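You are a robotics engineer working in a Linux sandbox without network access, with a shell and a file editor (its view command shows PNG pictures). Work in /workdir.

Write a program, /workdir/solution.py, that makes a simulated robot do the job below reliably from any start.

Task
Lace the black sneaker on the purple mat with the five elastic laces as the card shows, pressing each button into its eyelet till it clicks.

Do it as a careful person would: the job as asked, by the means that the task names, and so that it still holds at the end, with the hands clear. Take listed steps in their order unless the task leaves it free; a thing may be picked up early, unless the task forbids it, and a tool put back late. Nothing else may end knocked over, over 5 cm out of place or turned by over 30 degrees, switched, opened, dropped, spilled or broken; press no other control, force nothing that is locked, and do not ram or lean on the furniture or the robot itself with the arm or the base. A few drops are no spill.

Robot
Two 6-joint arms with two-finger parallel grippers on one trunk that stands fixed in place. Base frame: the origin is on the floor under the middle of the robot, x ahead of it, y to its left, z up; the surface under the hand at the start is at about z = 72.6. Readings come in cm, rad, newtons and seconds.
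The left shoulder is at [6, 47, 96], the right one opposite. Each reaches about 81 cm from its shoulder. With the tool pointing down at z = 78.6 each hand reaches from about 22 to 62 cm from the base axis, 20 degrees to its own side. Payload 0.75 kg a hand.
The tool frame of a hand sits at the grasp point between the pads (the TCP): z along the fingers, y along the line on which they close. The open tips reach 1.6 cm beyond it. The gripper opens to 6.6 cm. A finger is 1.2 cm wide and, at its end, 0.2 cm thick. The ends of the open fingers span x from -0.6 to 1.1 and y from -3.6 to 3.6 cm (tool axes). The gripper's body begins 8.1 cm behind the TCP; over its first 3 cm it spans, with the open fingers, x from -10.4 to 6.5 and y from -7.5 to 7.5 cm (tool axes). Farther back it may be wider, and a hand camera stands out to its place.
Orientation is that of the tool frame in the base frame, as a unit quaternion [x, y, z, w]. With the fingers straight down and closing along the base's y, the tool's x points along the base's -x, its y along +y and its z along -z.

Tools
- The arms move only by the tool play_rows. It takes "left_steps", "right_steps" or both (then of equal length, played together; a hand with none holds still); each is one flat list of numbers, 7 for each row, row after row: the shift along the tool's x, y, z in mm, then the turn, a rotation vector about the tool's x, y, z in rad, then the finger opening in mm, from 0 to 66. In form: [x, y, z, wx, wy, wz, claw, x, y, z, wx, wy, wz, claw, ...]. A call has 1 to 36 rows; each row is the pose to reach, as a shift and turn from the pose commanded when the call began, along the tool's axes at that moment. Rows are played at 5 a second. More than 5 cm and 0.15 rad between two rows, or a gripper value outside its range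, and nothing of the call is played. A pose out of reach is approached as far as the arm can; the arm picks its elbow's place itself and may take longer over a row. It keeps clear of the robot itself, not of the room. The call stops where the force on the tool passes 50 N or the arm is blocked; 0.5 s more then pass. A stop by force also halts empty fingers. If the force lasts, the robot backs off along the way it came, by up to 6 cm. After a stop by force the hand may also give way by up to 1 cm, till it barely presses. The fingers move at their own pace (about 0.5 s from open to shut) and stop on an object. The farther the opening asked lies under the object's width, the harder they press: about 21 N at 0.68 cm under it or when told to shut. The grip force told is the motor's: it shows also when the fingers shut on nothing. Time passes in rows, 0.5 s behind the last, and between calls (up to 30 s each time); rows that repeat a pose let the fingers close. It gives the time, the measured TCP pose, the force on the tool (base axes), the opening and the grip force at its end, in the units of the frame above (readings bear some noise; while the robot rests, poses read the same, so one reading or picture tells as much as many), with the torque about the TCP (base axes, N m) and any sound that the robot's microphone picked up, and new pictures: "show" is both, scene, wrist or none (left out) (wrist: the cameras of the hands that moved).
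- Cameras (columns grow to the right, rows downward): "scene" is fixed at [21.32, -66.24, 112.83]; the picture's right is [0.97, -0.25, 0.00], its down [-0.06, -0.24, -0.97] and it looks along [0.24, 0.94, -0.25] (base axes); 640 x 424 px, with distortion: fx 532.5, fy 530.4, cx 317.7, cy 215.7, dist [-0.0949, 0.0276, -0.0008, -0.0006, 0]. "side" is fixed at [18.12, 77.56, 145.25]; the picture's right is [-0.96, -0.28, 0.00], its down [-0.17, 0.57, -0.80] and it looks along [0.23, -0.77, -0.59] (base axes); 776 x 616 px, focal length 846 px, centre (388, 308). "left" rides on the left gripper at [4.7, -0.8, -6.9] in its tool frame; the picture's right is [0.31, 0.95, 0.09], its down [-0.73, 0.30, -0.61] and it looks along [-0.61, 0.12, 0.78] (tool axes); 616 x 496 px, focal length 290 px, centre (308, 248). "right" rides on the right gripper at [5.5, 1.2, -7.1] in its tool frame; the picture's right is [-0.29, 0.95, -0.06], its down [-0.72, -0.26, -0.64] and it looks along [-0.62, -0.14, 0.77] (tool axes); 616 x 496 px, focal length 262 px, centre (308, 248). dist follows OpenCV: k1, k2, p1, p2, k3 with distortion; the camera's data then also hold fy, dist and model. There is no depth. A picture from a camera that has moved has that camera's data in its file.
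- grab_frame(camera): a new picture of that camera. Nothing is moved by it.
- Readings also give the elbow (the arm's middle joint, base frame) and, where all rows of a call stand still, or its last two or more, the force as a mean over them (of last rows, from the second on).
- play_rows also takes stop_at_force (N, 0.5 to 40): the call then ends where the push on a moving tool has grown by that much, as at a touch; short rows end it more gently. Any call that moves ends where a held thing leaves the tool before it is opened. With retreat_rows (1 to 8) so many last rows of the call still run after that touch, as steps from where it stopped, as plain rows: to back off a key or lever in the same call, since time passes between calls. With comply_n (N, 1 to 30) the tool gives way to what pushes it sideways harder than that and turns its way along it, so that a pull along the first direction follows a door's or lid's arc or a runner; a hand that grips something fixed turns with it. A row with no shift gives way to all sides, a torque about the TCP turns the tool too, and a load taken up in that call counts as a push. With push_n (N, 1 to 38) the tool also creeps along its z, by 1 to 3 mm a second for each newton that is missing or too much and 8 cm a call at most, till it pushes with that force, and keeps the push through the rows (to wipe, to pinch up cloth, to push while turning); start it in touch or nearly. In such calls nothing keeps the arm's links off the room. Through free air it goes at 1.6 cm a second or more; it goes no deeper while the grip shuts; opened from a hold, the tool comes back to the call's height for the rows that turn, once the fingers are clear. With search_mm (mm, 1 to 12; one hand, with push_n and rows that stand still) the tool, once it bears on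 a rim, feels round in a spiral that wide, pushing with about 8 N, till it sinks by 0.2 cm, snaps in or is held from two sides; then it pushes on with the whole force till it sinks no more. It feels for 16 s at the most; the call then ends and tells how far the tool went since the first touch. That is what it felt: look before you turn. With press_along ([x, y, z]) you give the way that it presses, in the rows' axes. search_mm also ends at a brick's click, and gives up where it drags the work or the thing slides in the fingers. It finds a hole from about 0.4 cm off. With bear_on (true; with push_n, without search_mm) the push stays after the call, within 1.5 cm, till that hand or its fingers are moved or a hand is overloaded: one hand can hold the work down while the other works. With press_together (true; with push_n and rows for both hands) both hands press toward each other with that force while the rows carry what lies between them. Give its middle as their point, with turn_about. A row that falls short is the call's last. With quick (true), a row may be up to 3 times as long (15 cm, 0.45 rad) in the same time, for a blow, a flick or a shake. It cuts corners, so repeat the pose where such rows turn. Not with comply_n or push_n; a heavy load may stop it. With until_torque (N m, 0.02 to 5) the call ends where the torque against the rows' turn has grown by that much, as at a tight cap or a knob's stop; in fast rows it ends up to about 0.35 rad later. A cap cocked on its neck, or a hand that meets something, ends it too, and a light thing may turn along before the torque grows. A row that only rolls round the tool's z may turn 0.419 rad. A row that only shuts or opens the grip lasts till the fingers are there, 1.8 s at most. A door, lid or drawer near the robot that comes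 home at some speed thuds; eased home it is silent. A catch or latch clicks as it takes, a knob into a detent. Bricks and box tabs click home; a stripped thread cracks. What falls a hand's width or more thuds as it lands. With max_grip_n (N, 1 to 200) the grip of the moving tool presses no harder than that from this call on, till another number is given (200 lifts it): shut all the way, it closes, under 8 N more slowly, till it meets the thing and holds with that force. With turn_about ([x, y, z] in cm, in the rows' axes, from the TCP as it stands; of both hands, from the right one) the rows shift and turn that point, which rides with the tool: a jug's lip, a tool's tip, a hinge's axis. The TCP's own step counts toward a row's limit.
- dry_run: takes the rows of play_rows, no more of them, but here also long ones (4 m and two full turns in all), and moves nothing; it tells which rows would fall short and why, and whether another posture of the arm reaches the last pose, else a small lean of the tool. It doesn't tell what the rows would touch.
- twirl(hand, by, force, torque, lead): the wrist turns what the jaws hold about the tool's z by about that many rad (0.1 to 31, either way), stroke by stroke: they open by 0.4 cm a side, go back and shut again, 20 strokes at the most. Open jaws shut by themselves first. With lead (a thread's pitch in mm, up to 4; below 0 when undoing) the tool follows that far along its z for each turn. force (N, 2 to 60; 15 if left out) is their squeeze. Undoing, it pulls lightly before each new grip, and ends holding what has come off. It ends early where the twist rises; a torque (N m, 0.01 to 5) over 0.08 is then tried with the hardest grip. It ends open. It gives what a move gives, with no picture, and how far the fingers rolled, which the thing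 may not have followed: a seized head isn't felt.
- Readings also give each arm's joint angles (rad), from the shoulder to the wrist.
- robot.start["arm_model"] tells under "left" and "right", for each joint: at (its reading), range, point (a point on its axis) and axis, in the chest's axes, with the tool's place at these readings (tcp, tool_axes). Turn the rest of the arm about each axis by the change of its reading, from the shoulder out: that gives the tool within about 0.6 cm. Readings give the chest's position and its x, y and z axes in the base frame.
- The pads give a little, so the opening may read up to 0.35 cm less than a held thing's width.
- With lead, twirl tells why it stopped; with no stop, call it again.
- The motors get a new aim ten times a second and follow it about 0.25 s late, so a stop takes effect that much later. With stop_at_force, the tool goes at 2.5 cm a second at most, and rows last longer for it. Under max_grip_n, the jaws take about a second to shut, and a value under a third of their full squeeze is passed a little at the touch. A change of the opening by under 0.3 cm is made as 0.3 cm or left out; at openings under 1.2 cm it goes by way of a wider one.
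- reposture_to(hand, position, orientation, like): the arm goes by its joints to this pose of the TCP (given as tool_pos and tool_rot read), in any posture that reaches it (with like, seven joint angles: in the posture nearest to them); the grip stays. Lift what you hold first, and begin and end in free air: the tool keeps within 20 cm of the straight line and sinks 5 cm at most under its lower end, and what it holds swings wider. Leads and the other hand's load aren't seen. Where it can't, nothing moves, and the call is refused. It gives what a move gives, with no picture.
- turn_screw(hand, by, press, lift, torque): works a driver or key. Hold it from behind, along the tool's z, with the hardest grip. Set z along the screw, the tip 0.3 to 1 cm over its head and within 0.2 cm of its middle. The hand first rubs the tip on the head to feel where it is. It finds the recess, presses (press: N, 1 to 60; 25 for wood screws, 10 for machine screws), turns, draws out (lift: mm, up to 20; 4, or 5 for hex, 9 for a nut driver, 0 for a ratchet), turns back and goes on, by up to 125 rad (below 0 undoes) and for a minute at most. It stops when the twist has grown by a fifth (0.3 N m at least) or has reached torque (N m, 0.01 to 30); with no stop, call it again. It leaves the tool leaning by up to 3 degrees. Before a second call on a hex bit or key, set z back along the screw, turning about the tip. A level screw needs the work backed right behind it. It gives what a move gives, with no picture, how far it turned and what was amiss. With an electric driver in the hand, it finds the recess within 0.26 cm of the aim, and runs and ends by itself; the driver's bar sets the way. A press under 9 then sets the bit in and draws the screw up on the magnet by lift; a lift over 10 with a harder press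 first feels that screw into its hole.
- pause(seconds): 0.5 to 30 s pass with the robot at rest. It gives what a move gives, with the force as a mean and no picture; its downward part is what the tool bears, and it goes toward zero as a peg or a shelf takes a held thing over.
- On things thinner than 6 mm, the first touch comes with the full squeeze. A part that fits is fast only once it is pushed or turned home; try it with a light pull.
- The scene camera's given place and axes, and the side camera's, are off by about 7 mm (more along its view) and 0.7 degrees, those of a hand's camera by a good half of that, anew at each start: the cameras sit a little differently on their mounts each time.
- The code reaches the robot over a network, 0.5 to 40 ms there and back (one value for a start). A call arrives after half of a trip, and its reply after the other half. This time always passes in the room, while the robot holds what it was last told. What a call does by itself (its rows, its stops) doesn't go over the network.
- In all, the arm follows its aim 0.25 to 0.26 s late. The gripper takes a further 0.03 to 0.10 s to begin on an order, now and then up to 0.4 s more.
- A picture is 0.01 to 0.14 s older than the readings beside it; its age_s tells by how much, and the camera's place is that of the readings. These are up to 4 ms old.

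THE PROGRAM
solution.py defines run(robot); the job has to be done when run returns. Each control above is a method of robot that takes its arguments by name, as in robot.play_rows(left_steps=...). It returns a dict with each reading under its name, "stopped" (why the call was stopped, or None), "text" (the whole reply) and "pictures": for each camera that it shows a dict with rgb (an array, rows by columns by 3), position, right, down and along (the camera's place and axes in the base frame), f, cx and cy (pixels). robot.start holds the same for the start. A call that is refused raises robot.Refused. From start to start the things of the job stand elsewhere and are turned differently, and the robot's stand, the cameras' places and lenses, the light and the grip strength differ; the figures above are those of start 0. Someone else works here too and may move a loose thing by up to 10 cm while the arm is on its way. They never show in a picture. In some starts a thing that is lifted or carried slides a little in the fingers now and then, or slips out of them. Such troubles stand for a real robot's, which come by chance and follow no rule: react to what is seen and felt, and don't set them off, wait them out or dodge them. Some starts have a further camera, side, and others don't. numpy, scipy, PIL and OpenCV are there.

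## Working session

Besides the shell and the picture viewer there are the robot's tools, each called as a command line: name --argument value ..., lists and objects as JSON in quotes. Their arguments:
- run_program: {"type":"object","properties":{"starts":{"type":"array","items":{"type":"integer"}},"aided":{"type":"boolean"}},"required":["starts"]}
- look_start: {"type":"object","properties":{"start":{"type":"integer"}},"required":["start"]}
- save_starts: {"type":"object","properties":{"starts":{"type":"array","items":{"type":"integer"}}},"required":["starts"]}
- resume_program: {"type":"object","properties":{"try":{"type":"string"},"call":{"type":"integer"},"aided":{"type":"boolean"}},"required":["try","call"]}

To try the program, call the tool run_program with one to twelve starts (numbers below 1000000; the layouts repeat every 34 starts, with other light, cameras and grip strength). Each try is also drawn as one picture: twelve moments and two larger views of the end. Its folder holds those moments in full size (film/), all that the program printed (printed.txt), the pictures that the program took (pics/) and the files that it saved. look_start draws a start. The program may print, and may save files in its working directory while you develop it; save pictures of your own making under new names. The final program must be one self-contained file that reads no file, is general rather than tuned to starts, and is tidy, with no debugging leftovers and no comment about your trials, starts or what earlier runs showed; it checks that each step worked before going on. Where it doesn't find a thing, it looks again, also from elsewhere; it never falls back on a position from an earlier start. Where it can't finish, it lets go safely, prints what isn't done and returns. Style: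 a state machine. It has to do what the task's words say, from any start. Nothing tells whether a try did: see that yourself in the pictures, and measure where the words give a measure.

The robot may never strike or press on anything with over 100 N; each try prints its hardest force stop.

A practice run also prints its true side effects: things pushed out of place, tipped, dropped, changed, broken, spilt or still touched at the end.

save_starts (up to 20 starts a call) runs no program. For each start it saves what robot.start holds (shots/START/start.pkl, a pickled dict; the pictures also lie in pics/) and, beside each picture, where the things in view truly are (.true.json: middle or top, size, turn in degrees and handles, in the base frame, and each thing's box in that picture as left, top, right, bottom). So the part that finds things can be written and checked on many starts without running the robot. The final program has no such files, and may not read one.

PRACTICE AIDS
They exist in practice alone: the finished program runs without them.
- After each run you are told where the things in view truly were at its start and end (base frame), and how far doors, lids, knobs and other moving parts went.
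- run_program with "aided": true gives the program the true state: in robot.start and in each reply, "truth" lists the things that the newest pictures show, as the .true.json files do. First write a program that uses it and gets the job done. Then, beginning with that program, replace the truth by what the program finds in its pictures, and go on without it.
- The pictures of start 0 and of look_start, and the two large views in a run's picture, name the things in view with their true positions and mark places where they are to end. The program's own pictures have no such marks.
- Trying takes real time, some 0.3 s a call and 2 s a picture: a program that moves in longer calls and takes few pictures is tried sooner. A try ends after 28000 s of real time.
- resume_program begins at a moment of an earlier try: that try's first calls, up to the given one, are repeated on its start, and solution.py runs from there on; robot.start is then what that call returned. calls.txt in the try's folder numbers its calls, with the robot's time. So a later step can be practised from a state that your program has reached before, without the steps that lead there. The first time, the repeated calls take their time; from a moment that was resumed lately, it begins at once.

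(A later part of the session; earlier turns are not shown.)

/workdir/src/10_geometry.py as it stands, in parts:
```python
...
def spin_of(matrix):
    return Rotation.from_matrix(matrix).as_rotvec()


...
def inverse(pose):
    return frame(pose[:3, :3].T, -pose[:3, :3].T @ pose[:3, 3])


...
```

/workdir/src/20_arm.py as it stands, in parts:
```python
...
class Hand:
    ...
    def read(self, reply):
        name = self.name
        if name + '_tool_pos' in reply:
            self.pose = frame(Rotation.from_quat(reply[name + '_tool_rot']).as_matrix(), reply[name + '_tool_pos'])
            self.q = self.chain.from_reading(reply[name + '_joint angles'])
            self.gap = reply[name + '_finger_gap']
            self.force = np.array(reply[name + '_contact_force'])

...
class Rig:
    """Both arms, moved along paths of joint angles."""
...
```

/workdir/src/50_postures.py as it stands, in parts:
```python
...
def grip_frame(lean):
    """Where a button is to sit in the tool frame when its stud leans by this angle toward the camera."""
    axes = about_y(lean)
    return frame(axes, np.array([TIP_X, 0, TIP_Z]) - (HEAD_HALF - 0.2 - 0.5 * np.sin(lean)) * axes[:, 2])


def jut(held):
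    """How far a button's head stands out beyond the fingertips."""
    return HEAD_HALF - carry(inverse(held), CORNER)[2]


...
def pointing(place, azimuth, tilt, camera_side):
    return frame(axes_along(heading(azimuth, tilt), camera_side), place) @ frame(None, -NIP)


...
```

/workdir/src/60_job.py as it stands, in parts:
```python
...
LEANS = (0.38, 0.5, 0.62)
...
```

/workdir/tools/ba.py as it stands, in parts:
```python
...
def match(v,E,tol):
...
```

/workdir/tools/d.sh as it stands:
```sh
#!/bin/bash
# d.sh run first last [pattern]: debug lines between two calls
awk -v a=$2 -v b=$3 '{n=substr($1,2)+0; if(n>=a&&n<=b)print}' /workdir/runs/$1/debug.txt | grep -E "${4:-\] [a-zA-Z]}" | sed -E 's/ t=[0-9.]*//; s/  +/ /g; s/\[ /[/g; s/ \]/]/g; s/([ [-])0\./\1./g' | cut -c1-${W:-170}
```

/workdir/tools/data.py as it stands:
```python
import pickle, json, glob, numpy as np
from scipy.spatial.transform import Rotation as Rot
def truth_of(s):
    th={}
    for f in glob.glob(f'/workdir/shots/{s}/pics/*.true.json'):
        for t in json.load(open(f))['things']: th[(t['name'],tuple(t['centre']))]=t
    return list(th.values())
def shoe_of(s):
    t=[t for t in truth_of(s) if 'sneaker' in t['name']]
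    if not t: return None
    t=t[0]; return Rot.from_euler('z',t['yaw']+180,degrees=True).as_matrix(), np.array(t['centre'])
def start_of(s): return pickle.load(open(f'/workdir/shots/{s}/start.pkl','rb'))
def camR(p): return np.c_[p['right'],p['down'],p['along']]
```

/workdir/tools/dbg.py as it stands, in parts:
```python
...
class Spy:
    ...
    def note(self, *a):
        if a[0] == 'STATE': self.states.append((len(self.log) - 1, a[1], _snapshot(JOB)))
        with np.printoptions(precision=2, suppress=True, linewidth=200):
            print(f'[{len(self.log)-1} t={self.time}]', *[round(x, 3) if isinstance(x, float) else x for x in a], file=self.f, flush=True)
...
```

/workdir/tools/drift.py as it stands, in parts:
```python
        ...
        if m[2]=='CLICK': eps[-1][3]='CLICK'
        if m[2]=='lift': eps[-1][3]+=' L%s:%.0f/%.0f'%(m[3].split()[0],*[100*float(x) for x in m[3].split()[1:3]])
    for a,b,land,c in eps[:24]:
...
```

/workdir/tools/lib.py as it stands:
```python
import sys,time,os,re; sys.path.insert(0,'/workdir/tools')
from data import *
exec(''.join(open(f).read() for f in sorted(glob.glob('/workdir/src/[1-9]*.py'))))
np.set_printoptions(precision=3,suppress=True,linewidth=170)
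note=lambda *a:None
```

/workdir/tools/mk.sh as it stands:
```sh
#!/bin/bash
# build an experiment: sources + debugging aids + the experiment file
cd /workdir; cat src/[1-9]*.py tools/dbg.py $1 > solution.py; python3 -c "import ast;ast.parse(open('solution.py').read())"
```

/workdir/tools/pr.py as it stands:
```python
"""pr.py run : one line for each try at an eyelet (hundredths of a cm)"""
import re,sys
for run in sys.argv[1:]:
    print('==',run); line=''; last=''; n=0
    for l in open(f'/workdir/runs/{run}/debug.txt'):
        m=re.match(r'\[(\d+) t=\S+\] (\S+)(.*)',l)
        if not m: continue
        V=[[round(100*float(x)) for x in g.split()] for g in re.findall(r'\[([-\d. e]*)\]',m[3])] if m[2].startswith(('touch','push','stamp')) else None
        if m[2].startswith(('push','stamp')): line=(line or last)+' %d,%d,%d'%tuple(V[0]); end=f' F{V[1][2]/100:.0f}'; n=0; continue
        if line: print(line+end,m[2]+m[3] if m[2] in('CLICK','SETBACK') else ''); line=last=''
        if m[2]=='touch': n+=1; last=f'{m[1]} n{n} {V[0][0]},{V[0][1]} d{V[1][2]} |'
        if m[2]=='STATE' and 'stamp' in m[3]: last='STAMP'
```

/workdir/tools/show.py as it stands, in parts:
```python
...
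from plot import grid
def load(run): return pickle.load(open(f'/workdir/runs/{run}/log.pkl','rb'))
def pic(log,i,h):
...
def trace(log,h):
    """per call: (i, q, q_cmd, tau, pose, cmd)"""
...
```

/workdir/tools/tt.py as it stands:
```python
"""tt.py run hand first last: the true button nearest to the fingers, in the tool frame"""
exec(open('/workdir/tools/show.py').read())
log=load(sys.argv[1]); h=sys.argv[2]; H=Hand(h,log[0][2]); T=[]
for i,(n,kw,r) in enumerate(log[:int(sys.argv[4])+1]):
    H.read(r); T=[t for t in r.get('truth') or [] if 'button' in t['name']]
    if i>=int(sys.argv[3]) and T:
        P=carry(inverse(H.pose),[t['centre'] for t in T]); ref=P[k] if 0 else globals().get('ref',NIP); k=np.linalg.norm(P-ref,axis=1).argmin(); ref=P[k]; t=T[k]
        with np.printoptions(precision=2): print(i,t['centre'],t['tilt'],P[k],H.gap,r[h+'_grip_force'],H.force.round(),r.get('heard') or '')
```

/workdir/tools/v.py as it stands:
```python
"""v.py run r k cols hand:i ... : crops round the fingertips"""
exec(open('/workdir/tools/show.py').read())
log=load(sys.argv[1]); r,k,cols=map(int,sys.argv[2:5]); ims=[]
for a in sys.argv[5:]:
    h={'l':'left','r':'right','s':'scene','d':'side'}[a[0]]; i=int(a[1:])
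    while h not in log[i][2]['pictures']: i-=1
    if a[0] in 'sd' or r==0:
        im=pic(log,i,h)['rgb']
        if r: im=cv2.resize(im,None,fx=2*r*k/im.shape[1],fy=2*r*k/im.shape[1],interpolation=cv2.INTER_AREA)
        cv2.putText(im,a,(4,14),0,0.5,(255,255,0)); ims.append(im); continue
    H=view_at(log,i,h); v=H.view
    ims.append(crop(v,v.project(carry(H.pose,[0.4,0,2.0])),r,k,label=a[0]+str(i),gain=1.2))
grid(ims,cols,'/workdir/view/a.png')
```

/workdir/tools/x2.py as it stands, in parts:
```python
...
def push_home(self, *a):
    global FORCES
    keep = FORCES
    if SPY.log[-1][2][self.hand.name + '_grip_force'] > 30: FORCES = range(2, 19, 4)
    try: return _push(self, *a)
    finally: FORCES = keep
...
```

```bash
cd /workdir && cat > tools/st.py <<'E'
"""st.py runprefix: per start the grip, and for each button tries/force at the click (s: stamped)"""
import re,sys,glob,pickle
for d in sorted(sum([glob.glob(f'/workdir/runs/{a}*') for a in sys.argv[1:]],[])):
    log=pickle.load(open(d+'/log.pkl','rb')); g=[max(r.get(h+'_grip_force',0) for _,_,r in log) for h in('left','right')]
    out=[]; n=0; last=''
    for l in open(d+'/debug.txt'):
        m=re.match(r'\[(\d+) t=\S+\] (\S+)(.*)',l)
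        if not m: continue
        if m[2].startswith(('push','stamp')): last=m[2]; n+=m[2] in('push2',)
        if m[2]=='CLICK': out.append(f"{n}/{last.replace('push','').replace('stamp','s')}"); n=0
        if m[2]=='SETBACK': out.append('!'+m[1])
    odd=[f"{i}:{r['heard']}" for i,(_,_,r) in enumerate(log) if r.get('heard') and 'snap' not in str(r['heard'])]
    print(d.split('start')[-1],'%.0f/%.0f'%tuple(g),*out,*odd)
E
python3 tools/st.py 026; python3 tools/pr.py 026_start69 | cut -c1-150 | head -30
```

```text
68 29/29 1/14 1/14 1/14 1/34 1/22 1/18 2/18 1/22 1/18 1/14
69 34/34 !145 !163 !307 !317 !346
71 23/23 1/10 1/14 1/10 2/18 1/10 1/10 1/10 1/14 1/6 1/10
73 34/34 1/14 1/14 1/10 1/22 !102 !116 !130 !144 !276
74 27/27 1/18 3/18 1/14 1/18 1/14 1/14 1/22 1/18 3/18 1/14
76 26/26 1/22 2/18 1/18 1/22 1/s24 1/18 1/18 1/22 1/18 2/14
78 24/24 1/22 2/22 1/18 2/26 1/18 1/18 1/18 2/22 2/26 !318 2/s24
80 24/24 1/10 1/14 1/14 2/14 !116 !130 !213 !227 !240
81 34/34 1/30 1/22 1/26 !138 2/s24 1/34 1/26 1/30 1/22 1/26 1/26
82 34/34 1/18 3/30 1/26 2/30 1/30 1/30 1/18 1/30 1/26 1/22
83 34/34 1/26 1/s14 1/18 2/18 1/18 1/22 1/18 1/10 1/14 2/14
84 23/23 1/14 2/22 1/14 5/18 1/14 1/10 1/10 1/14 3/s14 1/14
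== 026_start69
29 n1 9,1 d-19 | 28,8,0 15,6,8 12,10,9 -2,18,19 F15 
38 n2 10,-12 d-20 | 16,-11,1 -6,-1,16 -7,-11,1 F14 
49 n3 20,-9 d-19 | 34,-24,-11 F2 
59 n5 -10,3 d-12 | -3,-25,-8 -5,-6,4 -5,-6,4 -16,2,24 F15 
68 n2 -4,-6 d-25 | 42,-44,-18 F3 
79 n7 9,-6 d-10 | 33,-33,3 F2 
90 n6 -18,19 d-15 | 32,-44,-28 F2 
101 n7 5,-7 d-8 | 22,-41,-11 F2 
112 n7 -5,7 d-24 | 86,-60,-20 F2 
123 n6 -10,9 d-18 | 47,-42,-6 F1 
130 n2 -16,15 d-19 | 38,-26,-11 F3 
141 n5 -29,17 d-20 | 24,-21,-21 26,8,11 F4 
159 n7 14,11 d-14 | 62,-44,-7 F3 
 -592,236,136 F12 
189 n4 -958,507 d27 | -393,219,74 F10 
200 n7 543,-233 d-41 | -297,167,41 F4 
211 n7 644,-298 d-46 | -344,203,55 F6 
222 n7 822,-415 d-60 | -432,142,22 F6 
233 n7 99,-57 d-28 | -228,99,19 F6 
244 n7 531,-249 d-87 | -240,119,-33 F3 
255 n7 303,-154 d-57 | -245,116,-6 F4 
266 n7 297,-159 d-56 | -238,100,-24 F6 
279 n7 345,-188 d-62 | -248,95,-42 F4 
291 n7 -98,61 d-3 | -173,113,14 F6 
304 n7 6,-7 d-15 | -200,104,-10 F2 
 -607,217,138 F14 
 -464,217,122 F11 
343 n7 308,-189 d-37 | -404,153,37 F6 
```

```bash
cd /workdir && tools/d.sh 026_start69 0 34 '.' | grep -vE 'block|shoe left|pick|hang' | cut -c1-150;  python3 tools/v.py 026_start69 80 2 4 l12 l14 l26 l30 l34 l44 l60 l90
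```

```text
[0] STATE calibrate
[1] camera left [-.48 .01 .26] .962
[1] camera right [.09 .38 -.57] .94
[1] STATE survey
[3] shoe [41.91 -6.83 76.42] [0, 1, 3, 4, 5, 6, 7, 8, 9] 3.368
[4] STATE choose
[13] grasped left .96 [.16 . 1.3] [. 21. .]
[13] held left .96 [.19 .03 1.33] 20.997 [.63 .03 2.47] .391
[14] STATE offer
[16] STATE catch
[21] grasped right .96 [.3 -. 1.31] [. 28.52 .]
[21] held right .96 [.37 -.06 1.39] 28.52 [.95 -.06 2.46] .465
[23] STATE carry
[24] held left .96 [.16 .03 1.3] 20.997 [.59 .03 2.44] .609
[24] identify left 4 [-1.63 -.48 1.65 -.06 .02 .01] [0, 1, 2, 3, 4, 6, 7, 8, 9] [] 4.648 4.042
[24] held right .96 [.37 -.03 1.39] 28.52 [.95 -.03 2.46] .564
[24] identify right 4 [-1.21 .3 .06 -.06 -.05 .01] [0, 1, 2, 3, 4, 5, 6, 7, 8, 9] [] 5.435 3.816
[25] held left .96 [.16 .03 1.3] 23.862 [.65 .03 2.41] .593
[25] follow left [.12 .23 .02 . -. .] [0, 1, 2, 3, 4, 5, 6, 7, 8, 9] [] 5.283 5.697
[25] held right .96 [.35 -.03 1.37] 31.384 [.98 -.03 2.41] .569
[25] follow right [-. .14 .08 .01 -. .] [0, 1, 2, 3, 4, 5, 6, 7, 8, 9] [] 5.425 5.364
[26] held left .96 [.16 .03 1.3] 23.862 [.65 .03 2.41] .571
[26] follow left [.15 .17 .12 -.01 -. .] [0, 1, 2, 4, 7, 8] [] 3.191 3.549
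[26] held right .96 [.35 -.06 1.37] 31.384 [.98 -.06 2.41] .536
[26] follow right [-.19 .08 -. . -. .] [0, 1, 2, 3, 4, 5, 7, 8, 9] [6] 3.88 4.568
[26] carry [-2. -2. 6.5] [-.96 .69 1.34 .13 .55 -1.75] [.67 .54 1.61 .65 .75 .25] 2.93
[26] STATE press
[27] held left .96 [.14 .06 1.28] 23.862 [.63 .06 2.39] .53
[28] held left .96 [.17 .03 1.32] 23.862 [.67 .03 2.43] .478
[29] touch [.09 .01] [.22 -.13 -.19] [.05 .]
[30] push2 [.28 .08 .] [-6. 8.2 3.1] .172 .465
[31] push6 [.15 .06 .08] [-5. 7.7 8.3] .172 .478
[32] push10 [.12 .1 .09] [-5.6 7.5 12.1] .172 .453
[33] push14 [-.02 .18 .19] [-1.1 4.4 14.8] .101 .489
[34] lift 1 .658 [4.9 -8.5 -5.4]
[34] held left .96 [.11 . 1.24] 23.862 [.6 . 2.36] .454
```

View /workdir/view/a.png

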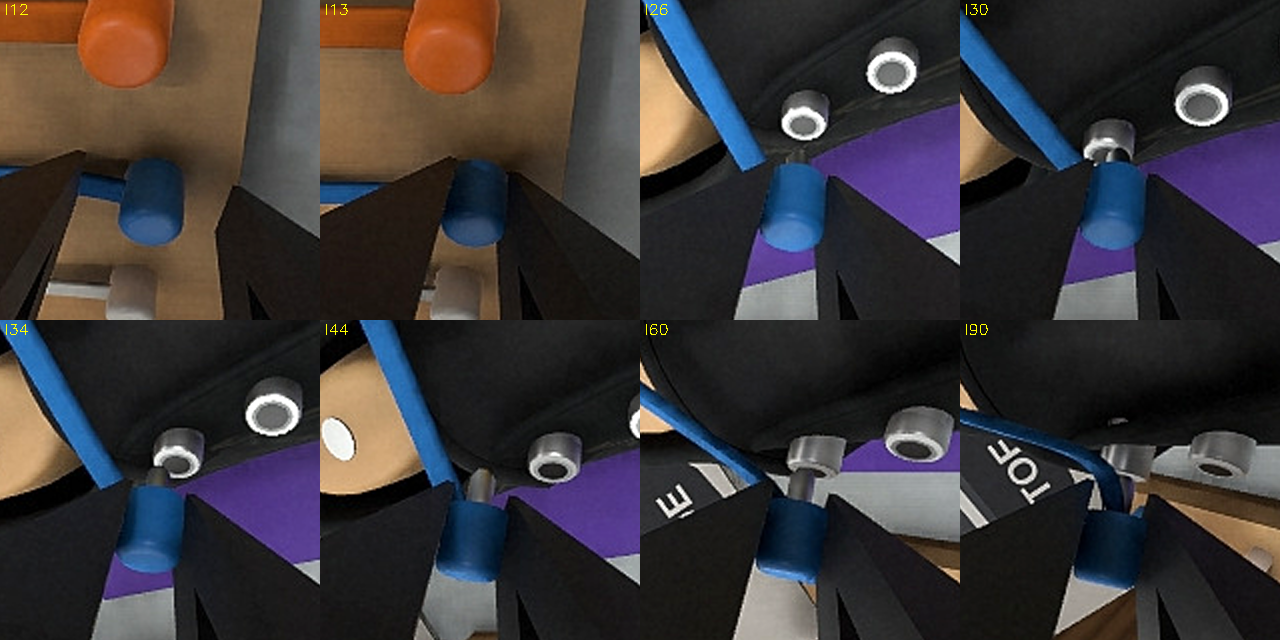

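```bash
cd /workdir && tools/d.sh 026_start69 34 66 'held|lift|push|shoe' | cut -c1-130 | head -64;  python3 tools/v.py 026_start69 70 2 5 l33 l35 l36 l38 l39 l41 l42 l43 l45 l47
```

```text
[34] shoe left [-. -.04 .02 -. . -.] [0, 1, 2, 4, 7, 8] [3]
[34] lift 1 .658 [4.9 -8.5 -5.4]
[34] held left .96 [.11 . 1.24] 23.862 [.6 . 2.36] .454
[35] held left .96 [.11 .03 1.24] 32.456 [.76 .03 2.27] .491
[35] shoe left [. -.01 -. . .01 .] [0, 1, 2, 4, 7, 8] []
[36] held left .96 [.13 .06 1.26] 32.456 [.78 .06 2.29] .459
[36] shoe left [-.12 -.01 -.1 -. -. -.] [0, 1, 4, 7, 8] [2]
[37] shoe left [. -. . -. -. .] [0, 1, 4, 7, 8] []
[38] shoe left [-. .02 . -. -. -.] [0, 1, 7, 8] []
[39] shoe left [-.02 .02 -. . . -.] [1, 7, 8, 9] [3]
[39] push2 [.16 -.11 .01] [-5.2 7.8 5.] .05 .425
[40] shoe left [.02 -.04 -. . . -.] [1, 8] [3, 4]
[40] push6 [-.06 -.01 .16] [-2.2 5. 8.6] -.047 .412
[41] shoe left [.11 -.04 -.3 -.03 .04 -.01] [1, 7, 8] []
[41] push10 [-.07 -.11 .01] [-6.9 16.2 13.7] -.12 .427
[41] shoe left [-. . . -. -. -.] [1, 7, 8] [3, 4]
[42] shoe left [.04 . .04 . .02 -.] [1, 8] [2]
[42] lift 1 .005 [-.2 -.2 -5.8]
[43] shoe left [-.1 -.04 .18 .02 -.04 .01] [1, 4, 7, 8] [2, 3]
[43] lift 2.5 .159 [.3 .7 -5.5]
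[44] shoe left [-.03 -.02 .09 .01 -.01 .] [1, 4, 7, 8] [2, 3]
[44] lift 4 .499 [-.2 1. -6.2]
[44] held left .96 [-.03 .03 1.1] 32.456 [.62 .03 2.13] .336
[45] held left .96 [-.03 .06 1.1] 46.78 [.86 .06 1.93] .421
[45] shoe left [-.06 .07 -.04 . -.01 -.] [0, 1, 4, 7, 8, 9] [2]
[46] held left .96 [.01 .03 1.13] 46.78 [.89 .03 1.97] .395
[46] shoe left [-.16 -.11 -.33 -.01 -. -.01] [3, 4, 7, 8, 9] [2]
[47] shoe left [-.03 .1 -.01 . . .] [3, 4, 7, 8, 9] [1, 2]
[48] shoe left [.03 -.02 .01 -. . .01] [7, 8, 9] []
[49] shoe left [. . .01 -. -. .] [7, 8, 9] []
[50] shoe left [-.03 . -. -. -. -.] [7, 8, 9] [1, 2]
[50] push2 [.34 -.24 -.11] [-5.9 12.1 2.4] -.244 .486
[50] shoe left [.04 -.01 -.03 -. -. -.01] [7, 8, 9] [1]
[51] shoe left [-.02 -.03 .08 .01 -.01 .01] [3, 4, 7, 8, 9] []
[51] lift 1 .28 [-.8 .1 -5.5]
[52] shoe left [-.01 -.05 . -. . -.] [4, 7, 8, 9] []
[52] lift 2.5 .865 [2. -2.9 -6.]
[52] held left .96 [-.01 .06 1.11] 46.78 [.87 .06 1.95] .44
[53] held left .96 [-.01 .03 1.11] 46.78 [.87 .03 1.95] .393
[53] shoe left [-.05 . -.12 . . -.] [3, 4, 7, 8, 9] [2]
[54] held left .96 [.01 . 1.13] 46.78 [.89 . 1.97] .433
[54] shoe left [-.01 .03 -.05 -. . -.] [3, 7, 8, 9] []
[55] shoe left [.03 .08 . . -. .] [3, 7] []
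[56] shoe left [.03 -.02 .01 -. -. -.] [3, 4, 7, 8, 9] []
[57] shoe left [-.02 .01 .01 -. -. .] [3, 4, 7, 8, 9] []
[58] shoe left [-.02 -.02 .01 . -. -.] [3, 4, 8, 9] []
[59] shoe left [-.02 . . . . .] [3, 8, 9] []
[60] shoe left [-. . -. . . -.] [3, 4, 8, 9] []
[60] push2 [-.03 -.25 -.08] [-1.1 3.2 3.1] -.244 .424
[61] shoe left [-.02 . -. . . .] [3, 8, 9] []
[61] push6 [-.05 -.06 .04] [-1.4 4.6 6.6] -.219 .338
[62] shoe left [.01 -.02 -.01 . . -.] [3, 8, 9] []
[62] push10 [-.05 -.06 .04] [-4.1 8.9 11.1] -.219 .348
[63] shoe left [-.01 -.01 -.01 . . .] [3, 8, 9] []
[63] push14 [-.16 .02 .24] [-7.4 16.6 14.6] -.418 .334
[63] shoe left [.06 . -.05 -. . -.] [3, 7, 8, 9] []
[64] shoe left [.01 -.03 .07 -. -. -.] [3, 4, 7, 8, 9] []
[64] lift 1 .393 [.2 -2. -6.6]
[64] held left .96 [-.13 .03 1.02] 46.78 [.76 .03 1.86] .337
[65] held left .96 [-.13 .06 1.02] 52.51 [.84 .06 1.77] .377
[65] shoe left [-.03 -.03 -.1 -. .01 -.] [0, 2, 3, 4, 6, 7, 8, 9] [1]
[66] held left .96 [-.11 .06 1.04] 52.51 [.86 .06 1.78] .335
[66] shoe left [-.03 . -.03 . -.01 .] [2, 3, 7, 8, 9] []
```

View /workdir/view/a.png

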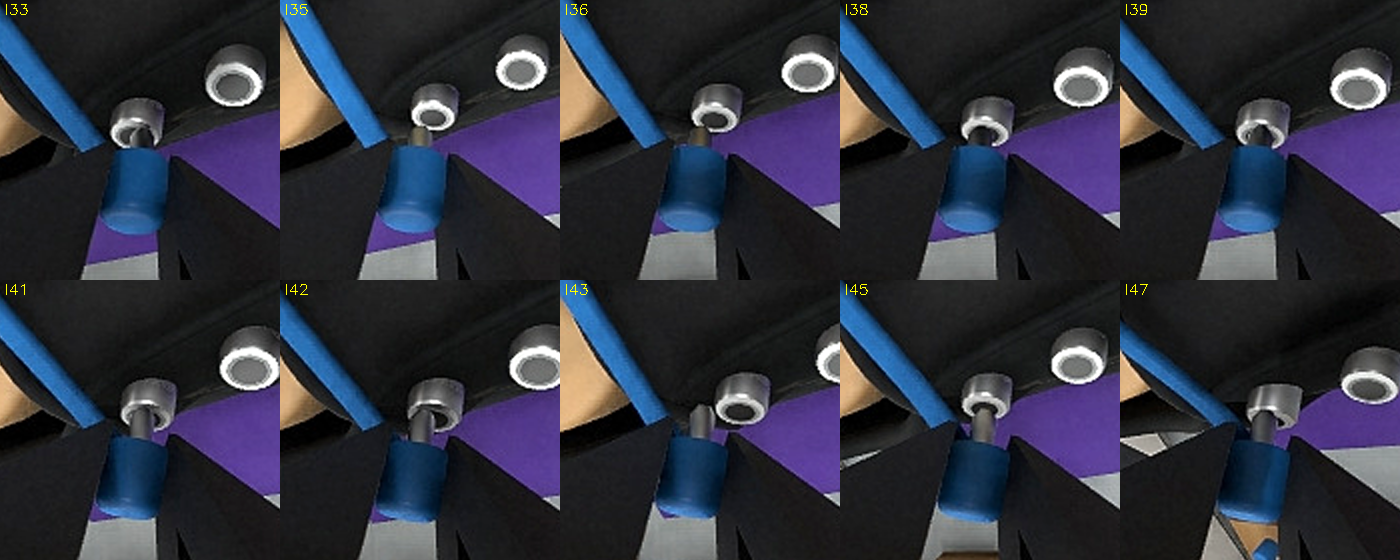

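```bash
cd /workdir && python3 tools/tt.py 026_start69 left 12 46 | awk '$1<15||$1>25' | cut -c1-100; python3 tools/tt.py 026_start68 left 26 33| cut -c1-100; python3 tools/v.py 026_start69 0 1 2 l1 l28
```

```text
12 [48.5, 13.0, 74.0] 0 [0.49 0.49 1.97] 2.59 0.0 [ 5. -5. -0.] 
13 [48.5, 13.0, 74.0] 0 [0.37 0.54 1.98] 0.96 32.6 [-4.  3. -0.] 
14 [48.0, 9.2, 81.6] 0 [0.43 0.53 1.98] 0.96 32.9 [ 2. -1. -7.] 
26 [42.9, -2.7, 83.5] 34 [-0.29  0.39  1.95] 0.96 32.9 [ 0. -2.  4.] 
27 [43.0, -2.8, 83.1] 33 [-0.29  0.41  2.05] 0.96 32.5 [-7. 11.  3.] 
28 [42.9, -3.1, 82.8] 33 [-0.25  0.41  1.99] 0.96 34.1 [-7. 10.  2.] 
29 [42.9, -3.2, 82.5] 33 [-0.24  0.4   2.02] 0.96 32.7 [-7. 10.  2.] 
30 [42.9, -3.1, 82.3] 33 [-0.29  0.37  1.95] 0.96 33.0 [-6.  8.  3.] 
31 [43.0, -3.2, 82.2] 33 [-0.29  0.39  2.01] 0.96 33.1 [-5.  8.  8.] 
32 [43.0, -3.2, 82.2] 34 [-0.26  0.39  1.97] 0.96 32.7 [-6.  8. 12.] 
33 [43.1, -3.2, 82.2] 37 [-0.25  0.36  1.84] 0.96 32.7 [-1.  4. 15.] 
34 [43.1, -3.3, 83.0] 38 [-0.25  0.36  1.92] 0.96 33.0 [ 5. -8. -5.] 
35 [42.6, -3.2, 83.6] 37 [-0.22  0.38  1.96] 0.96 33.4 [  8. -12.  -5.] 
36 [42.9, -3.3, 83.1] 36 [-0.29  0.29  1.95] 0.96 33.2 [-6. 12.  2.] 
37 [43.0, -3.4, 82.7] 36 [-0.33  0.28  1.95] 0.96 33.0 [-3.  3.  4.] 
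38 [43.0, -3.3, 82.6] 36 [-0.39  0.3   1.87] 0.96 32.8 [-3.  4.  3.] 
39 [43.1, -3.3, 82.3] 35 [-0.38  0.31  1.93] 0.96 32.5 [-5.  8.  5.] 
40 [43.3, -3.3, 82.3] 40 [-0.41  0.29  1.76] 0.96 33.3 [-2.  5.  9.] 
41 [43.4, -3.3, 82.2] 43 [-0.45  0.3   1.73] 0.96 32.6 [-7. 16. 14.] 
42 [43.5, -3.4, 82.3] 44 [-0.34  0.27  1.7 ] 0.96 32.9 [-0. -0. -6.] 
43 [43.6, -3.6, 82.8] 45 [-0.35  0.32  1.73] 0.96 32.9 [ 0.  1. -6.] 
44 [43.8, -3.9, 83.6] 45 [-0.39  0.27  1.71] 0.96 32.6 [-0.  1. -6.] 
45 [42.6, -3.3, 83.2] 43 [-0.41  0.22  1.71] 0.96 33.1 [  8. -14.  -5.] 
46 [43.1, -3.8, 83.5] 38 [-0.48  0.07  1.75] 0.96 33.1 [-6. 12.  3.] 
26 [46.5, 6.2, 84.1] 32 [ 0.51 -0.03  1.79] 0.96 28.2 [-9.  8.  3.] 
27 [46.5, 5.7, 83.7] 33 [0.47 0.01 1.84] 0.96 27.7 [ 2. -2.  5.] 
28 [46.4, 5.4, 83.2] 33 [0.53 0.   1.83] 0.96 27.7 [-0.  3.  3.] 
29 [46.7, 5.5, 83.1] 33 [0.46 0.02 1.81] 0.96 28.0 [-6.  7.  2.] 
30 [46.5, 5.5, 83.0] 33 [0.53 0.01 1.81] 0.96 27.9 [ 1. -0. -2.] 
31 [46.5, 5.5, 83.0] 33 [0.48 0.04 1.82] 0.96 28.0 [-5.  4. -3.] 
32 [46.7, 5.4, 82.8] 33 [ 0.49 -0.05  1.85] 0.96 28.5 [-7.  8.  2.] 
33 [46.8, 5.3, 82.6] 33 [0.51 0.03 1.84] 0.96 27.9 [-5.  6.  6.] 
```

View /workdir/view/a.png

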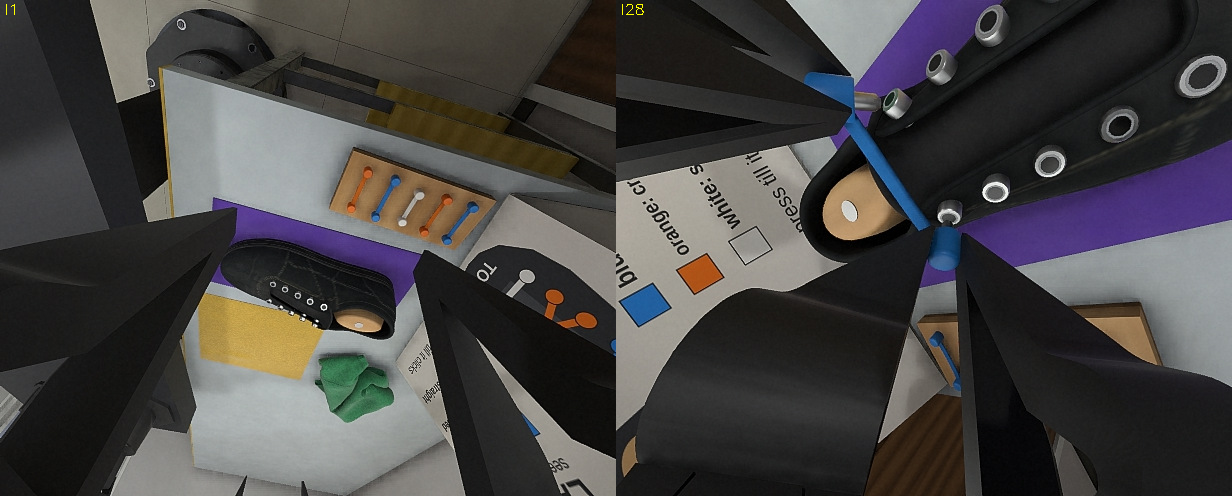

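```bash
cd /workdir && cat > tools/hs.py <<'E'
"""hs.py runprefix: held x,z,lean at each push"""
import re,sys,glob
for d in sorted(sum([glob.glob(f'/workdir/runs/{a}*') for a in sys.argv[1:]],[])):
    out={'left':[''],'right':['']}
    for l in open(d+'/debug.txt'):
        m=re.match(r'\[(\d+) t=\S+\] +(\S+)(.*)',l)
        if not m: continue
        if m[2]=='held':
            h=m[3].split()[0]; g=re.search(r'\[(.*?)\] (\S+)',m[3]); v=[float(x) for x in g[1].split()]; cur='%.0f,%.0f,%.0f'%(100*v[0],100*v[2]-100,float(g[2]))
        if m[2]=='push2' and out[h][-1].count('>')<4: out[h][-1]+='>'*bool(out[h][-1])+cur
        if m[2]=='CLICK': out[h].append('')
    print(d.split('start')[-1],'L',*out['left'],'\n   R',*out['right'])
E
python3 tools/hs.py 026; python3 -c "
exec(open('/workdir/tools/lib.py').read())
for l in LEANS: print(grip_frame(l)[:3,3],jut(grip_frame(l)))"
```

```text
68 L 31,37,24 35,36,24 30,33,24 22,30,24>22,30,24 27,27,24  
   R 39,35,30 38,20,30 25,24,27 26,15,27 35,21,24 
69 L 17,32,24>13,26,32>1,13,47>1,13,47>-11,4,53 
   R 
71 L 30,25,25 49,33,39 28,35,24 54,28,35 27,22,34  
   R 35,34,27 25,20,27>29,24,27 23,39,27 24,20,27 36,20,24 
73 L 38,23,24 51,34,24  
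   R 50,55,24 29,28,24 
74 L 32,19,24 34,28,24 35,36,25 26,26,25 45,22,24>44,20,24>44,20,27  
   R 31,33,24>33,35,24>33,35,24 27,14,27 29,19,24 41,21,24 26,24,24 
76 L 33,26,22 47,35,24 17,19,21 38,34,27 32,28,24  
   R 41,35,31>39,33,31 51,46,24 29,28,24 41,23,24 38,34,21>38,34,21 
78 L 41,30,21 36,30,28 53,29,21 38,34,27 34,33,30>34,33,30  
   R 35,27,27>31,23,27 19,15,24>17,13,24 38,40,24 31,22,26>33,24,26 27,22,21>27,22,21 
80 L 41,17,21 48,33,22  
   R 40,44,24 26,39,21>19,31,32 
81 L 39,37,25 38,29,28 34,25,24 37,30,25 48,35,24  
   R 33,18,21 23,36,32>23,36,32 29,30,21 29,35,24 35,10,21 
82 L 32,31,21 25,27,27 40,22,24 41,18,24 31,30,24  
   R 20,35,26>17,31,35>17,31,35 31,32,21>31,32,27 35,21,21 25,23,30 30,26,21 
83 L 23,24,22 46,23,25 33,24,27 40,23,22 30,18,27  
   R 46,30,28 30,20,21>27,16,21 35,22,22 34,19,21 43,36,22>39,32,22 
84 L 49,27,25 34,22,25 32,23,21 44,24,25 39,27,25>21,6,30>17,2,36  
   R 25,25,24>9,6,33 19,34,27>19,34,27>14,28,29>14,28,32>12,26,35 23,25,24 36,37,24 39,35,24 
[0.335 0.    1.281] 0.2426558539824929
[0.338 0.    1.339] 0.2551339369394833
[0.351 0.    1.391] 0.26681904346179
```

```bash
cd /workdir && W=120 tools/d.sh 026_start73 92 146 'pick|SETB|\] block|find block'| head -42; python3 - <<'E'
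exec(open('/workdir/tools/show.py').read())
log=load('026_start73')
for i,q,qc,tau,p,c in trace(log,'left'):
    if 95<=i<=102: print(i,q.round(2),(qc-q).round(3),log[i][2]['left_contact_force'],log[i][2]['text'][:0])
print(log[101][2]['text'][:400])
E
python3 tools/v.py 026_start73 160 1 4 l96 l97 l99 l102 s0 l133 l134 l135
```

```text
[95] STATE pick
[96] find block [-.34 -.02 -.19] [-2.28 1.28 7.2] [.87 .9 1. 1. .46 .67 .96 .96 1. 1.]
[98] pick 1.3 [-1.23 -.06 -2.67]
[99] pick .4 [-1.2 .35 -2.44]
[100] pick 0 [-1.2 .83 -2.36]
[101] pick 0 [-1.34 1.08 -2.5]
[102] pick 0 [-1.48 1.8 -2.5]
[102] SETBACK the fingers do not get to the button
[109] block .597 ['orange', 'blue', 'white', 'orange', 'blue'] [33.26 14.95 74.76] [.88 .93 1. 1. .6 .71 .86 .92 1. 1.]
[109] STATE pick
[110] find block [-.87 .55 -.26] [-2.28 1.37 7.08] [.87 .88 1. 1. .5 .63 .95 .9 1. 1.]
[112] pick 1.3 [-1.24 4.36 -2.99]
[113] pick .4 [-1.53 6.58 -3.83]
[114] pick 0 [-1.75 7.7 -4.2]
[115] pick 0 [-1.97 7.9 -4.21]
[116] pick 0 [-2.01 9.72 -5.12]
[116] SETBACK the fingers do not get to the button
[124] block .0 ['orange', 'blue', 'white', 'orange', 'blue'] [8.88 39.6 74.74] [. . . . . . . . . .]
[126] block .0 ['orange', 'blue', 'white', 'orange', 'blue'] [8.88 29.6 74.74] [. . . . . . . . . .]
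[128] block .0 ['orange', 'blue', 'white', 'orange', 'blue'] [8.88 51.6 74.74] [. . . . . . . . . .]
[130] block .0 ['orange', 'blue', 'white', 'orange', 'blue'] [16.88 39.6 74.74] [. . . . . . . . . .]
[130] SETBACK the laces are not in sight
[137] block .571 ['orange', 'blue', 'white', 'orange', 'blue'] [33.31 15.12 74.81] [.89 .88 1. 1. .56 .87 .88 .87 1. 1.]
[137] STATE pick
[138] find block [-.88 .55 -.32] [-2.29 1.34 7.21] [.9 .9 1. 1. .37 .57 .96 .96 1. 1.]
[140] pick 1.3 [-1.6 -.61 -2.36]
[141] pick .4 [-1.99 -.25 -1.94]
[142] pick 0 [-1.47 -.41 -2.14]
[143] pick 0 [-2.39 .1 -1.75]
[144] pick 0 [-1.9 .42 -1.94]
[144] SETBACK the fingers do not get to the button
95 [-0.64 -0.2   2.   -0.08  0.94 -0.26] [ 0.007 -0.015  0.003 -0.016  0.003  0.012] [8.1, -7.1, 0.4] 
96 [-1.18  0.18  2.22  0.57  0.66 -1.66] [-0.005  0.008  0.005 -0.016 -0.006  0.005] [0.7, -3.0, 5.5] 
97 [-1.18  0.32  2.24  0.7   0.52 -1.83] [ 0.002  0.005  0.01  -0.021 -0.012  0.018] [-0.2, -4.1, 3.6] 
98 [-1.17  0.32  2.24  0.7   0.52 -1.83] [ 0.008  0.053  0.009  0.006 -0.057 -0.013] [1.2, -4.5, 4.0] 
99 [-1.17  0.32  2.24  0.69  0.53 -1.82] [ 0.012  0.088  0.003  0.032 -0.099 -0.044] [-3.1, 5.1, 5.2] 
100 [-1.17  0.33  2.24  0.69  0.56 -1.82] [ 0.018  0.113  0.003  0.038 -0.135 -0.047] [-3.4, 5.7, 4.2] 
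101 [-1.18  0.33  2.23  0.69  0.58 -1.81] [ 0.019  0.133  0.002  0.042 -0.159 -0.052] [-1.1, 2.8, 3.2] 
102 [-1.18  0.33  2.23  0.68  0.62 -1.8 ] [ 0.021  0.151  0.004  0.043 -0.192 -0.057] [-2.6, 4.4, 3.1] 
time_s: 227.5
left_tool_pos: [25.43, 18.57, 78.74]
left_tool_rot: [-0.029, 0.982, 0.015, 0.184]
left_contact_force: [-1.1, 2.8, 3.2]
left_wrist_torque: [0.27, -0.07, 0.13]
left_finger_gap: 2.55
left_grip_force: 0.0
left_joint angles: [1.175, 0.33, 0.0, 2.234, -0.686, 0.581, 1.813]
left_elbow: [11.9, 32.9, 122.5]
left hand out of reach, approached as far as the arm can: row 5 (row 5: the arm would 
```

View /workdir/view/a.png

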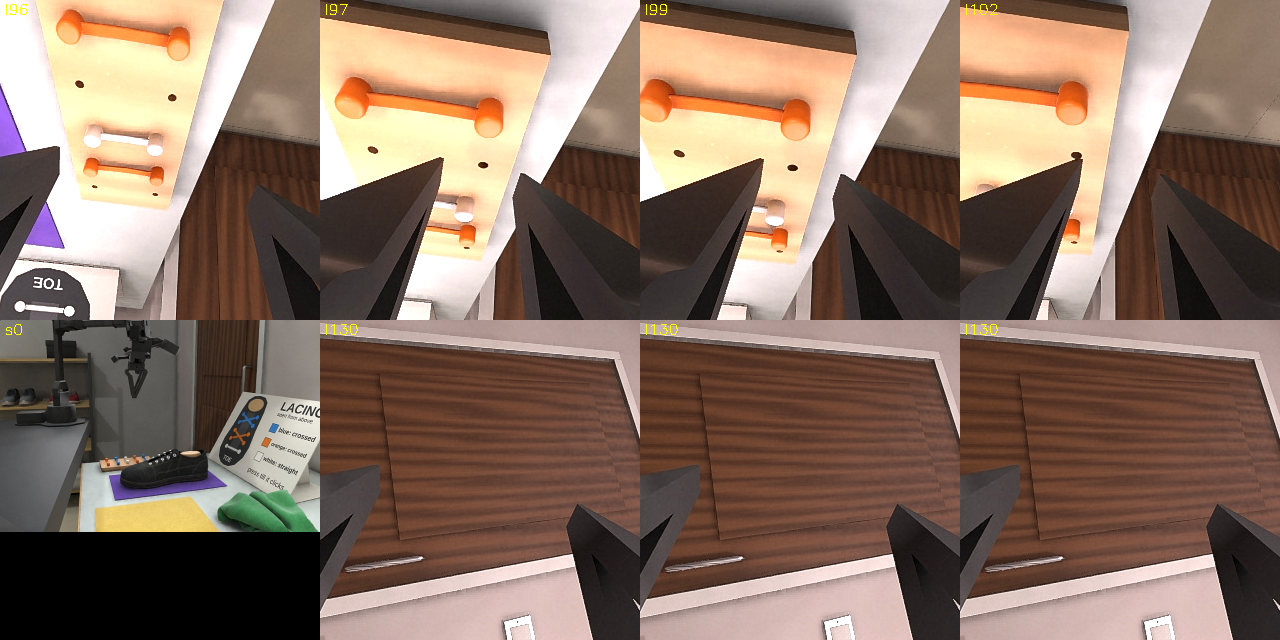

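```bash
cd /workdir && python3 - <<'E'
exec(open('/workdir/tools/show.py').read())
import collections
for d in sorted(glob.glob('/workdir/runs/026*')+glob.glob('/workdir/runs/018*')):
    log=load(d.split('/')[-1]); C=collections.OrderedDict()
    for i,(n,kw,r) in enumerate(log[1:],1):
        for l in r['text'].split('\n'):
            if not re.match(r'(time_s|left_|right_|chest|heard|pictures|picture)',l): C.setdefault(re.sub(r'[\d.]+','#',l)[:260],[]).append(i)
    if C: print(d[-7:]); 
    for k,v in list(C.items())[:6]: print('   ',v[:6],len(v),k)
log=load('026_start73'); print([k for k in log[101][2]]); print(log[101][2]['text'][300:]); print(log[0][2]['text'][-900:])
E
```

```text
start35
    [1, 2, 5, 6, 7, 8] 239 left joints allow a turn about the tool's z of: [#, -#]
    [1, 3, 4, 15, 16, 17] 139 right joints allow a turn about the tool's z of: [#, -#]
start36
    [1, 2, 5, 6, 7, 8] 64 left joints allow a turn about the tool's z of: [#, -#]
    [1, 3, 4, 15, 16, 17] 894 right joints allow a turn about the tool's z of: [#, -#]
    [88, 89, 90, 91, 92, 93] 865 stops so far: #, the hardest at # N
    [88, 193, 309] 3 stopped in row # (right hand): the force on the tool passed its limit at # N (the readings are from after the stop); the commanded pose is now the measured one
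start38
    [1, 2, 4, 7, 8, 9] 150 left joints allow a turn about the tool's z of: [#, -#]
    [1, 3, 5, 6, 17, 18] 203 right joints allow a turn about the tool's z of: [#, -#]
start41
    [1, 2, 5, 6, 7, 8] 212 left joints allow a turn about the tool's z of: [#, -#]
    [1, 3, 4, 16, 17, 18] 189 right joints allow a turn about the tool's z of: [#, -#]
start68
    [1, 2, 5, 6, 7, 8] 147 left joints allow a turn about the tool's z of: [#, -#]
    [1, 3, 4, 15, 16, 17] 153 right joints allow a turn about the tool's z of: [#, -#]
start69
    [1, 2, 5, 6, 7, 8] 328 left joints allow a turn about the tool's z of: [#, -#]
    [1, 3, 4, 17, 18, 19] 47 right joints allow a turn about the tool's z of: [#, -#]
    [163] 1 stopped in row # (right hand): the held thing left the tool; the commanded pose is now the measured one
    [346] 1 stops so far: #
    [346] 1 stopped in row # (left hand): the arm was blocked (hand on the other arm); the commanded pose is now the measured one
start71
    [1, 2, 5, 6, 7, 8] 135 left joints allow a turn about the tool's z of: [#, -#]
    [1, 3, 4, 16, 17, 18] 148 right joints allow a turn about the tool's z of: [#, -#]
start73
    [1, 2, 3, 6, 7, 8] 214 left joints allow a turn about the tool's z of: [#, -#]
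    [1, 4, 5, 16, 17, 18] 65 right joints allow a turn about the tool's z of: [#, -#]
    [98, 99, 100, 101, 102, 112] 15 left hand out of reach, approached as far as the arm can: row # (row #: the arm would meet the robot's body; short by # cm and # rad)
    [114, 115, 116, 229, 243, 245] 8 left joints allow a turn about the tool's z of: [#, #]
    [118, 119, 123, 124, 125, 127] 60 left hand out of reach, approached as far as the arm can: row # (row #: joint # at its end (# is at the shoulder); short by # cm and # rad)
    [152, 153, 155, 156, 157, 158] 22 left hand out of reach, approached as far as the arm can: row # (row #: the arm is stretched; short by # cm and # rad)
start74
    [1, 2, 5, 6, 7, 8] 157 left joints allow a turn about the tool's z of: [#, -#]
    [1, 3, 4, 15, 16, 17] 154 right joints allow a turn about the tool's z of: [#, -#]
start76
    [1, 2, 5, 6, 7, 8] 168 left joints allow a turn about the tool's z of: [#, -#]
    [1, 3, 4, 16, 17, 18] 155 right joints allow a turn about the tool's z of: [#, -#]
start78
    [1, 2, 5, 6, 7, 8] 154 left joints allow a turn about the tool's z of: [#, -#]
    [1, 3, 4, 15, 16, 17] 211 right joints allow a turn about the tool's z of: [#, -#]
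start80
    [1, 2, 3, 6, 7, 8] 167 left joints allow a turn about the tool's z of: [#, -#]
    [1, 4, 5, 16, 17, 18] 79 right joints allow a turn about the tool's z of: [#, -#]
    [112, 113, 114, 115, 116, 126] 17 left hand out of reach, approached as far as the arm can: row # (row #: the arm would meet the robot's body; short by # cm and # rad)
    [215, 216, 220, 221, 222, 223] 8 left hand out of reach, approached as far as the arm can: row # (row #: joint # at its end (# is at the shoulder); short by # cm and # rad)
    [226, 227, 228, 229, 238] 5 left joints allow a turn about the tool's z of: [#, #]
start81
    [1, 2, 5, 6, 7, 8] 166 left joints allow a turn about the tool's z of: [#, -#]
    [1, 3, 4, 15, 16, 17] 194 right joints allow a turn about the tool's z of: [#, -#]
start82
    [1, 2, 3, 6, 7, 8] 151 left joints allow a turn about the tool's z of: [#, -#]
    [1, 4, 5, 18, 19, 20] 174 right joints allow a turn about the tool's z of: [#, -#]
start83
    [1, 2, 5, 6, 7, 8] 147 left joints allow a turn about the tool's z of: [#, -#]
    [1, 3, 4, 15, 16, 17] 162 right joints allow a turn about the tool's z of: [#, -#]
    [55, 56, 57, 58, 59, 60] 23 right joints allow a turn about the tool's z of: [#, #]
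start84
    [1, 2, 5, 6, 7, 8] 181 left joints allow a turn about the tool's z of: [#, -#]
    [1, 3, 4, 15, 16, 17] 184 right joints allow a turn about the tool's z of: [#, -#]
['stopped', 'text', 'time_s', 'left_tool_pos', 'left_tool_rot', 'left_contact_force', 'left_wrist_torque', 'left_finger_gap', 'left_grip_force', 'left_joint angles', 'left_elbow', 'left hand out of reach, approached as far as the arm can', 'right_tool_pos', 'right_tool_rot', 'right_contact_force', 'right_wrist_torque', 'right_finger_gap', 'right_grip_force', 'right_joint angles', 'right_elbow', "left joints allow a turn about the tool's z of", 'chest position', 'chest axes', 'truth', 'pictures']
 32.9, 122.5]
left hand out of reach, approached as far as the arm can: row 5 (row 5: the arm would meet the robot's body; short by 0.8 cm and 0.017 rad)
right_tool_pos: [34.89, -24.56, 101.19]
right_tool_rot: [-0.166, 0.967, 0.117, 0.156]
right_contact_force: [8.8, 5.6, 0.8]
right_wrist_torque: [0.14, -0.14, 0.01]
right_finger_gap: 6.55
right_grip_force: 0.1
right_joint angles: [0.62, -0.199, 0.0, 2.004, 0.093, 0.955, 0.239]
right_elbow: [5.9, -47.1, 126.6]
left joints allow a turn about the tool's z of: [0.0, -0.524]
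chest position: [-0.01, 0.01, 95.99]
chest axes: [[1.0, 0.0, 0.0], [0.0, 1.0, 0.0], [0.0, 0.0, 1.0]]
time_s: 0.0
left_tool_pos: [39.86, 37.03, 106.97]
left_tool_rot: [0.001, 1.0, 0.001, -0.007]
left_contact_force: [0.4, -0.2, 0.3]
left_wrist_torque: [0.03, 0.01, 0.01]
left_finger_gap: 6.6
left_grip_force: 0.1
left_joint angles: [0.284, -0.012, 0.0, 1.553, 0.002, 1.614, 0.283]
left_elbow: [11.27, 45.4, 126.1]
right_tool_pos: [34.77, -6.52, 101.13]
right_tool_rot: [0.0, 1.0, -0.008, -0.004]
right_contact_force: [-1.1, -0.5, -0.2]
right_wrist_torque: [0.05, -0.01, 0.03]
right_finger_gap: 6.6
right_grip_force: 0.0
right_joint angles: [0.953, 0.522, 0.0, 0.981, 0.0, 1.658, 0.951]
right_elbow: [17.6, -30.63, 119.11]
chest position: [-0.01, 0.01, 95.99]
chest axes: [[1.0, 0.0, 0.0], [0.0, 1.0, 0.0], [0.0, 0.0, 1.0]]
```

```bash
cd /workdir && cat > tools/x1.py <<'E'
import re
def experiment(robot):
    rig = Rig(robot)
    for hand, y, z, tilt, az in [(rig.left, *a) for a in ((18,76,.37,0),(18,80,.37,0),(18,84,.37,0),(18,88,.37,0),(18,94,.37,0),(5,76,.37,0),(30,76,.37,0),(-2,80,.37,0),(18,76,0,0),(18,76,.37,-0.8),(18,76,.37,-1.2),(18,76,.37,-1.57),(18,76,.62,-1.2),(18,76,.37,-1.9))] + [(rig.right, -5, 80, .37, 0), (rig.right, -5, 80, .6, 0.8)]:
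        T = lambda x: pointing([x, y, z], az, tilt, [-np.cos(az), -np.sin(az), 0])
        rows = [inverse(hand.command) @ T(x) for x in [36, *np.arange(31, 14, -0.5)]]
        try:
            r = robot.dry_run(**{hand.name + '_steps': [float(v) for p in rows for v in (*10 * p[:3, 3], *spin_of(p[:3, :3]), 26)]})
            t = r['text']
        except Exception as e: t = str(e)
        m = re.search(r'rows? (\d+)', t)
        note(hand.name, y, z, tilt, az, 31 - 0.5 * (int(m[1]) - 2) if m else None, t[:200].replace('\n', ' '))
E
tools/mk.sh tools/x1.py
```

```text
(no output)
```

run_program --starts '[73]' --aided true

```text
start 73: the program ran to its end; ended at 1 s after 16 calls; force stops 0; side effects: none; picture: runs/027_start73/film.png
truly, at the start (base frame, cm): white elastic lace middle [33.2, 16.0, 74.3]; white lace button middle [32.9, 18.1, 74.1], turned -83.0 degrees; white lace button middle [33.4, 14.0, 74.1], turned -83.0 degrees; orange elastic lace middle [26.2, 15.2, 74.3]; orange lace button middle [25.9, 17.7, 74.1], turned -83.0 degrees; orange lace button middle [26.5, 12.7, 74.1], turned -83.0 degrees; orange elastic lace middle [36.7, 16.5, 74.3]; orange lace button middle [36.4, 19.0, 74.1], turned -83.0 degrees; orange lace button middle [37.0, 13.9, 74.1], turned -83.0 degrees; blue elastic lace middle [40.1, 16.9, 74.2]; blue lace button middle [39.8, 19.6, 74.1], turned -83.0 degrees; blue lace button middle [40.5, 14.2, 74.1], turned -83.0 degrees; blue elastic lace middle [29.7, 15.6, 74.2]; blue lace button middle [29.4, 18.3, 74.1], turned -83.0 degrees; blue lace button middle [30.0, 12.9, 74.1], turned -83.0 degrees; lasted sneaker middle [44.4, -0.4, 77.5], turned -175.0 degrees
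truly, at the end (base frame, cm): white elastic lace middle [33.2, 16.0, 74.3]; white lace button middle [32.9, 18.1, 74.1], turned -83.0 degrees; white lace button middle [33.4, 14.0, 74.1], turned -83.0 degrees; orange elastic lace middle [26.2, 15.2, 74.3]; orange lace button middle [25.9, 17.7, 74.1], turned -83.0 degrees; orange lace button middle [26.5, 12.7, 74.1], turned -83.0 degrees; orange elastic lace middle [36.7, 16.5, 74.3]; orange lace button middle [36.4, 19.0, 74.1], turned -83.0 degrees; orange lace button middle [37.0, 13.9, 74.1], turned -83.0 degrees; blue elastic lace middle [40.1, 16.9, 74.2]; blue lace button middle [39.8, 19.6, 74.1], turned -83.0 degrees; blue lace button middle [40.5, 14.2, 74.1], turned -83.0 degrees; blue elastic lace middle [29.7, 15.6, 74.2]; blue lace button middle [29.4, 18.3, 74.1], turned -83.0 degrees; blue lace button middle [30.0, 12.9, 74.1], turned -83.0 degrees; lasted sneaker middle [44.4, -0.4, 77.5], turned -175.0 degrees
```

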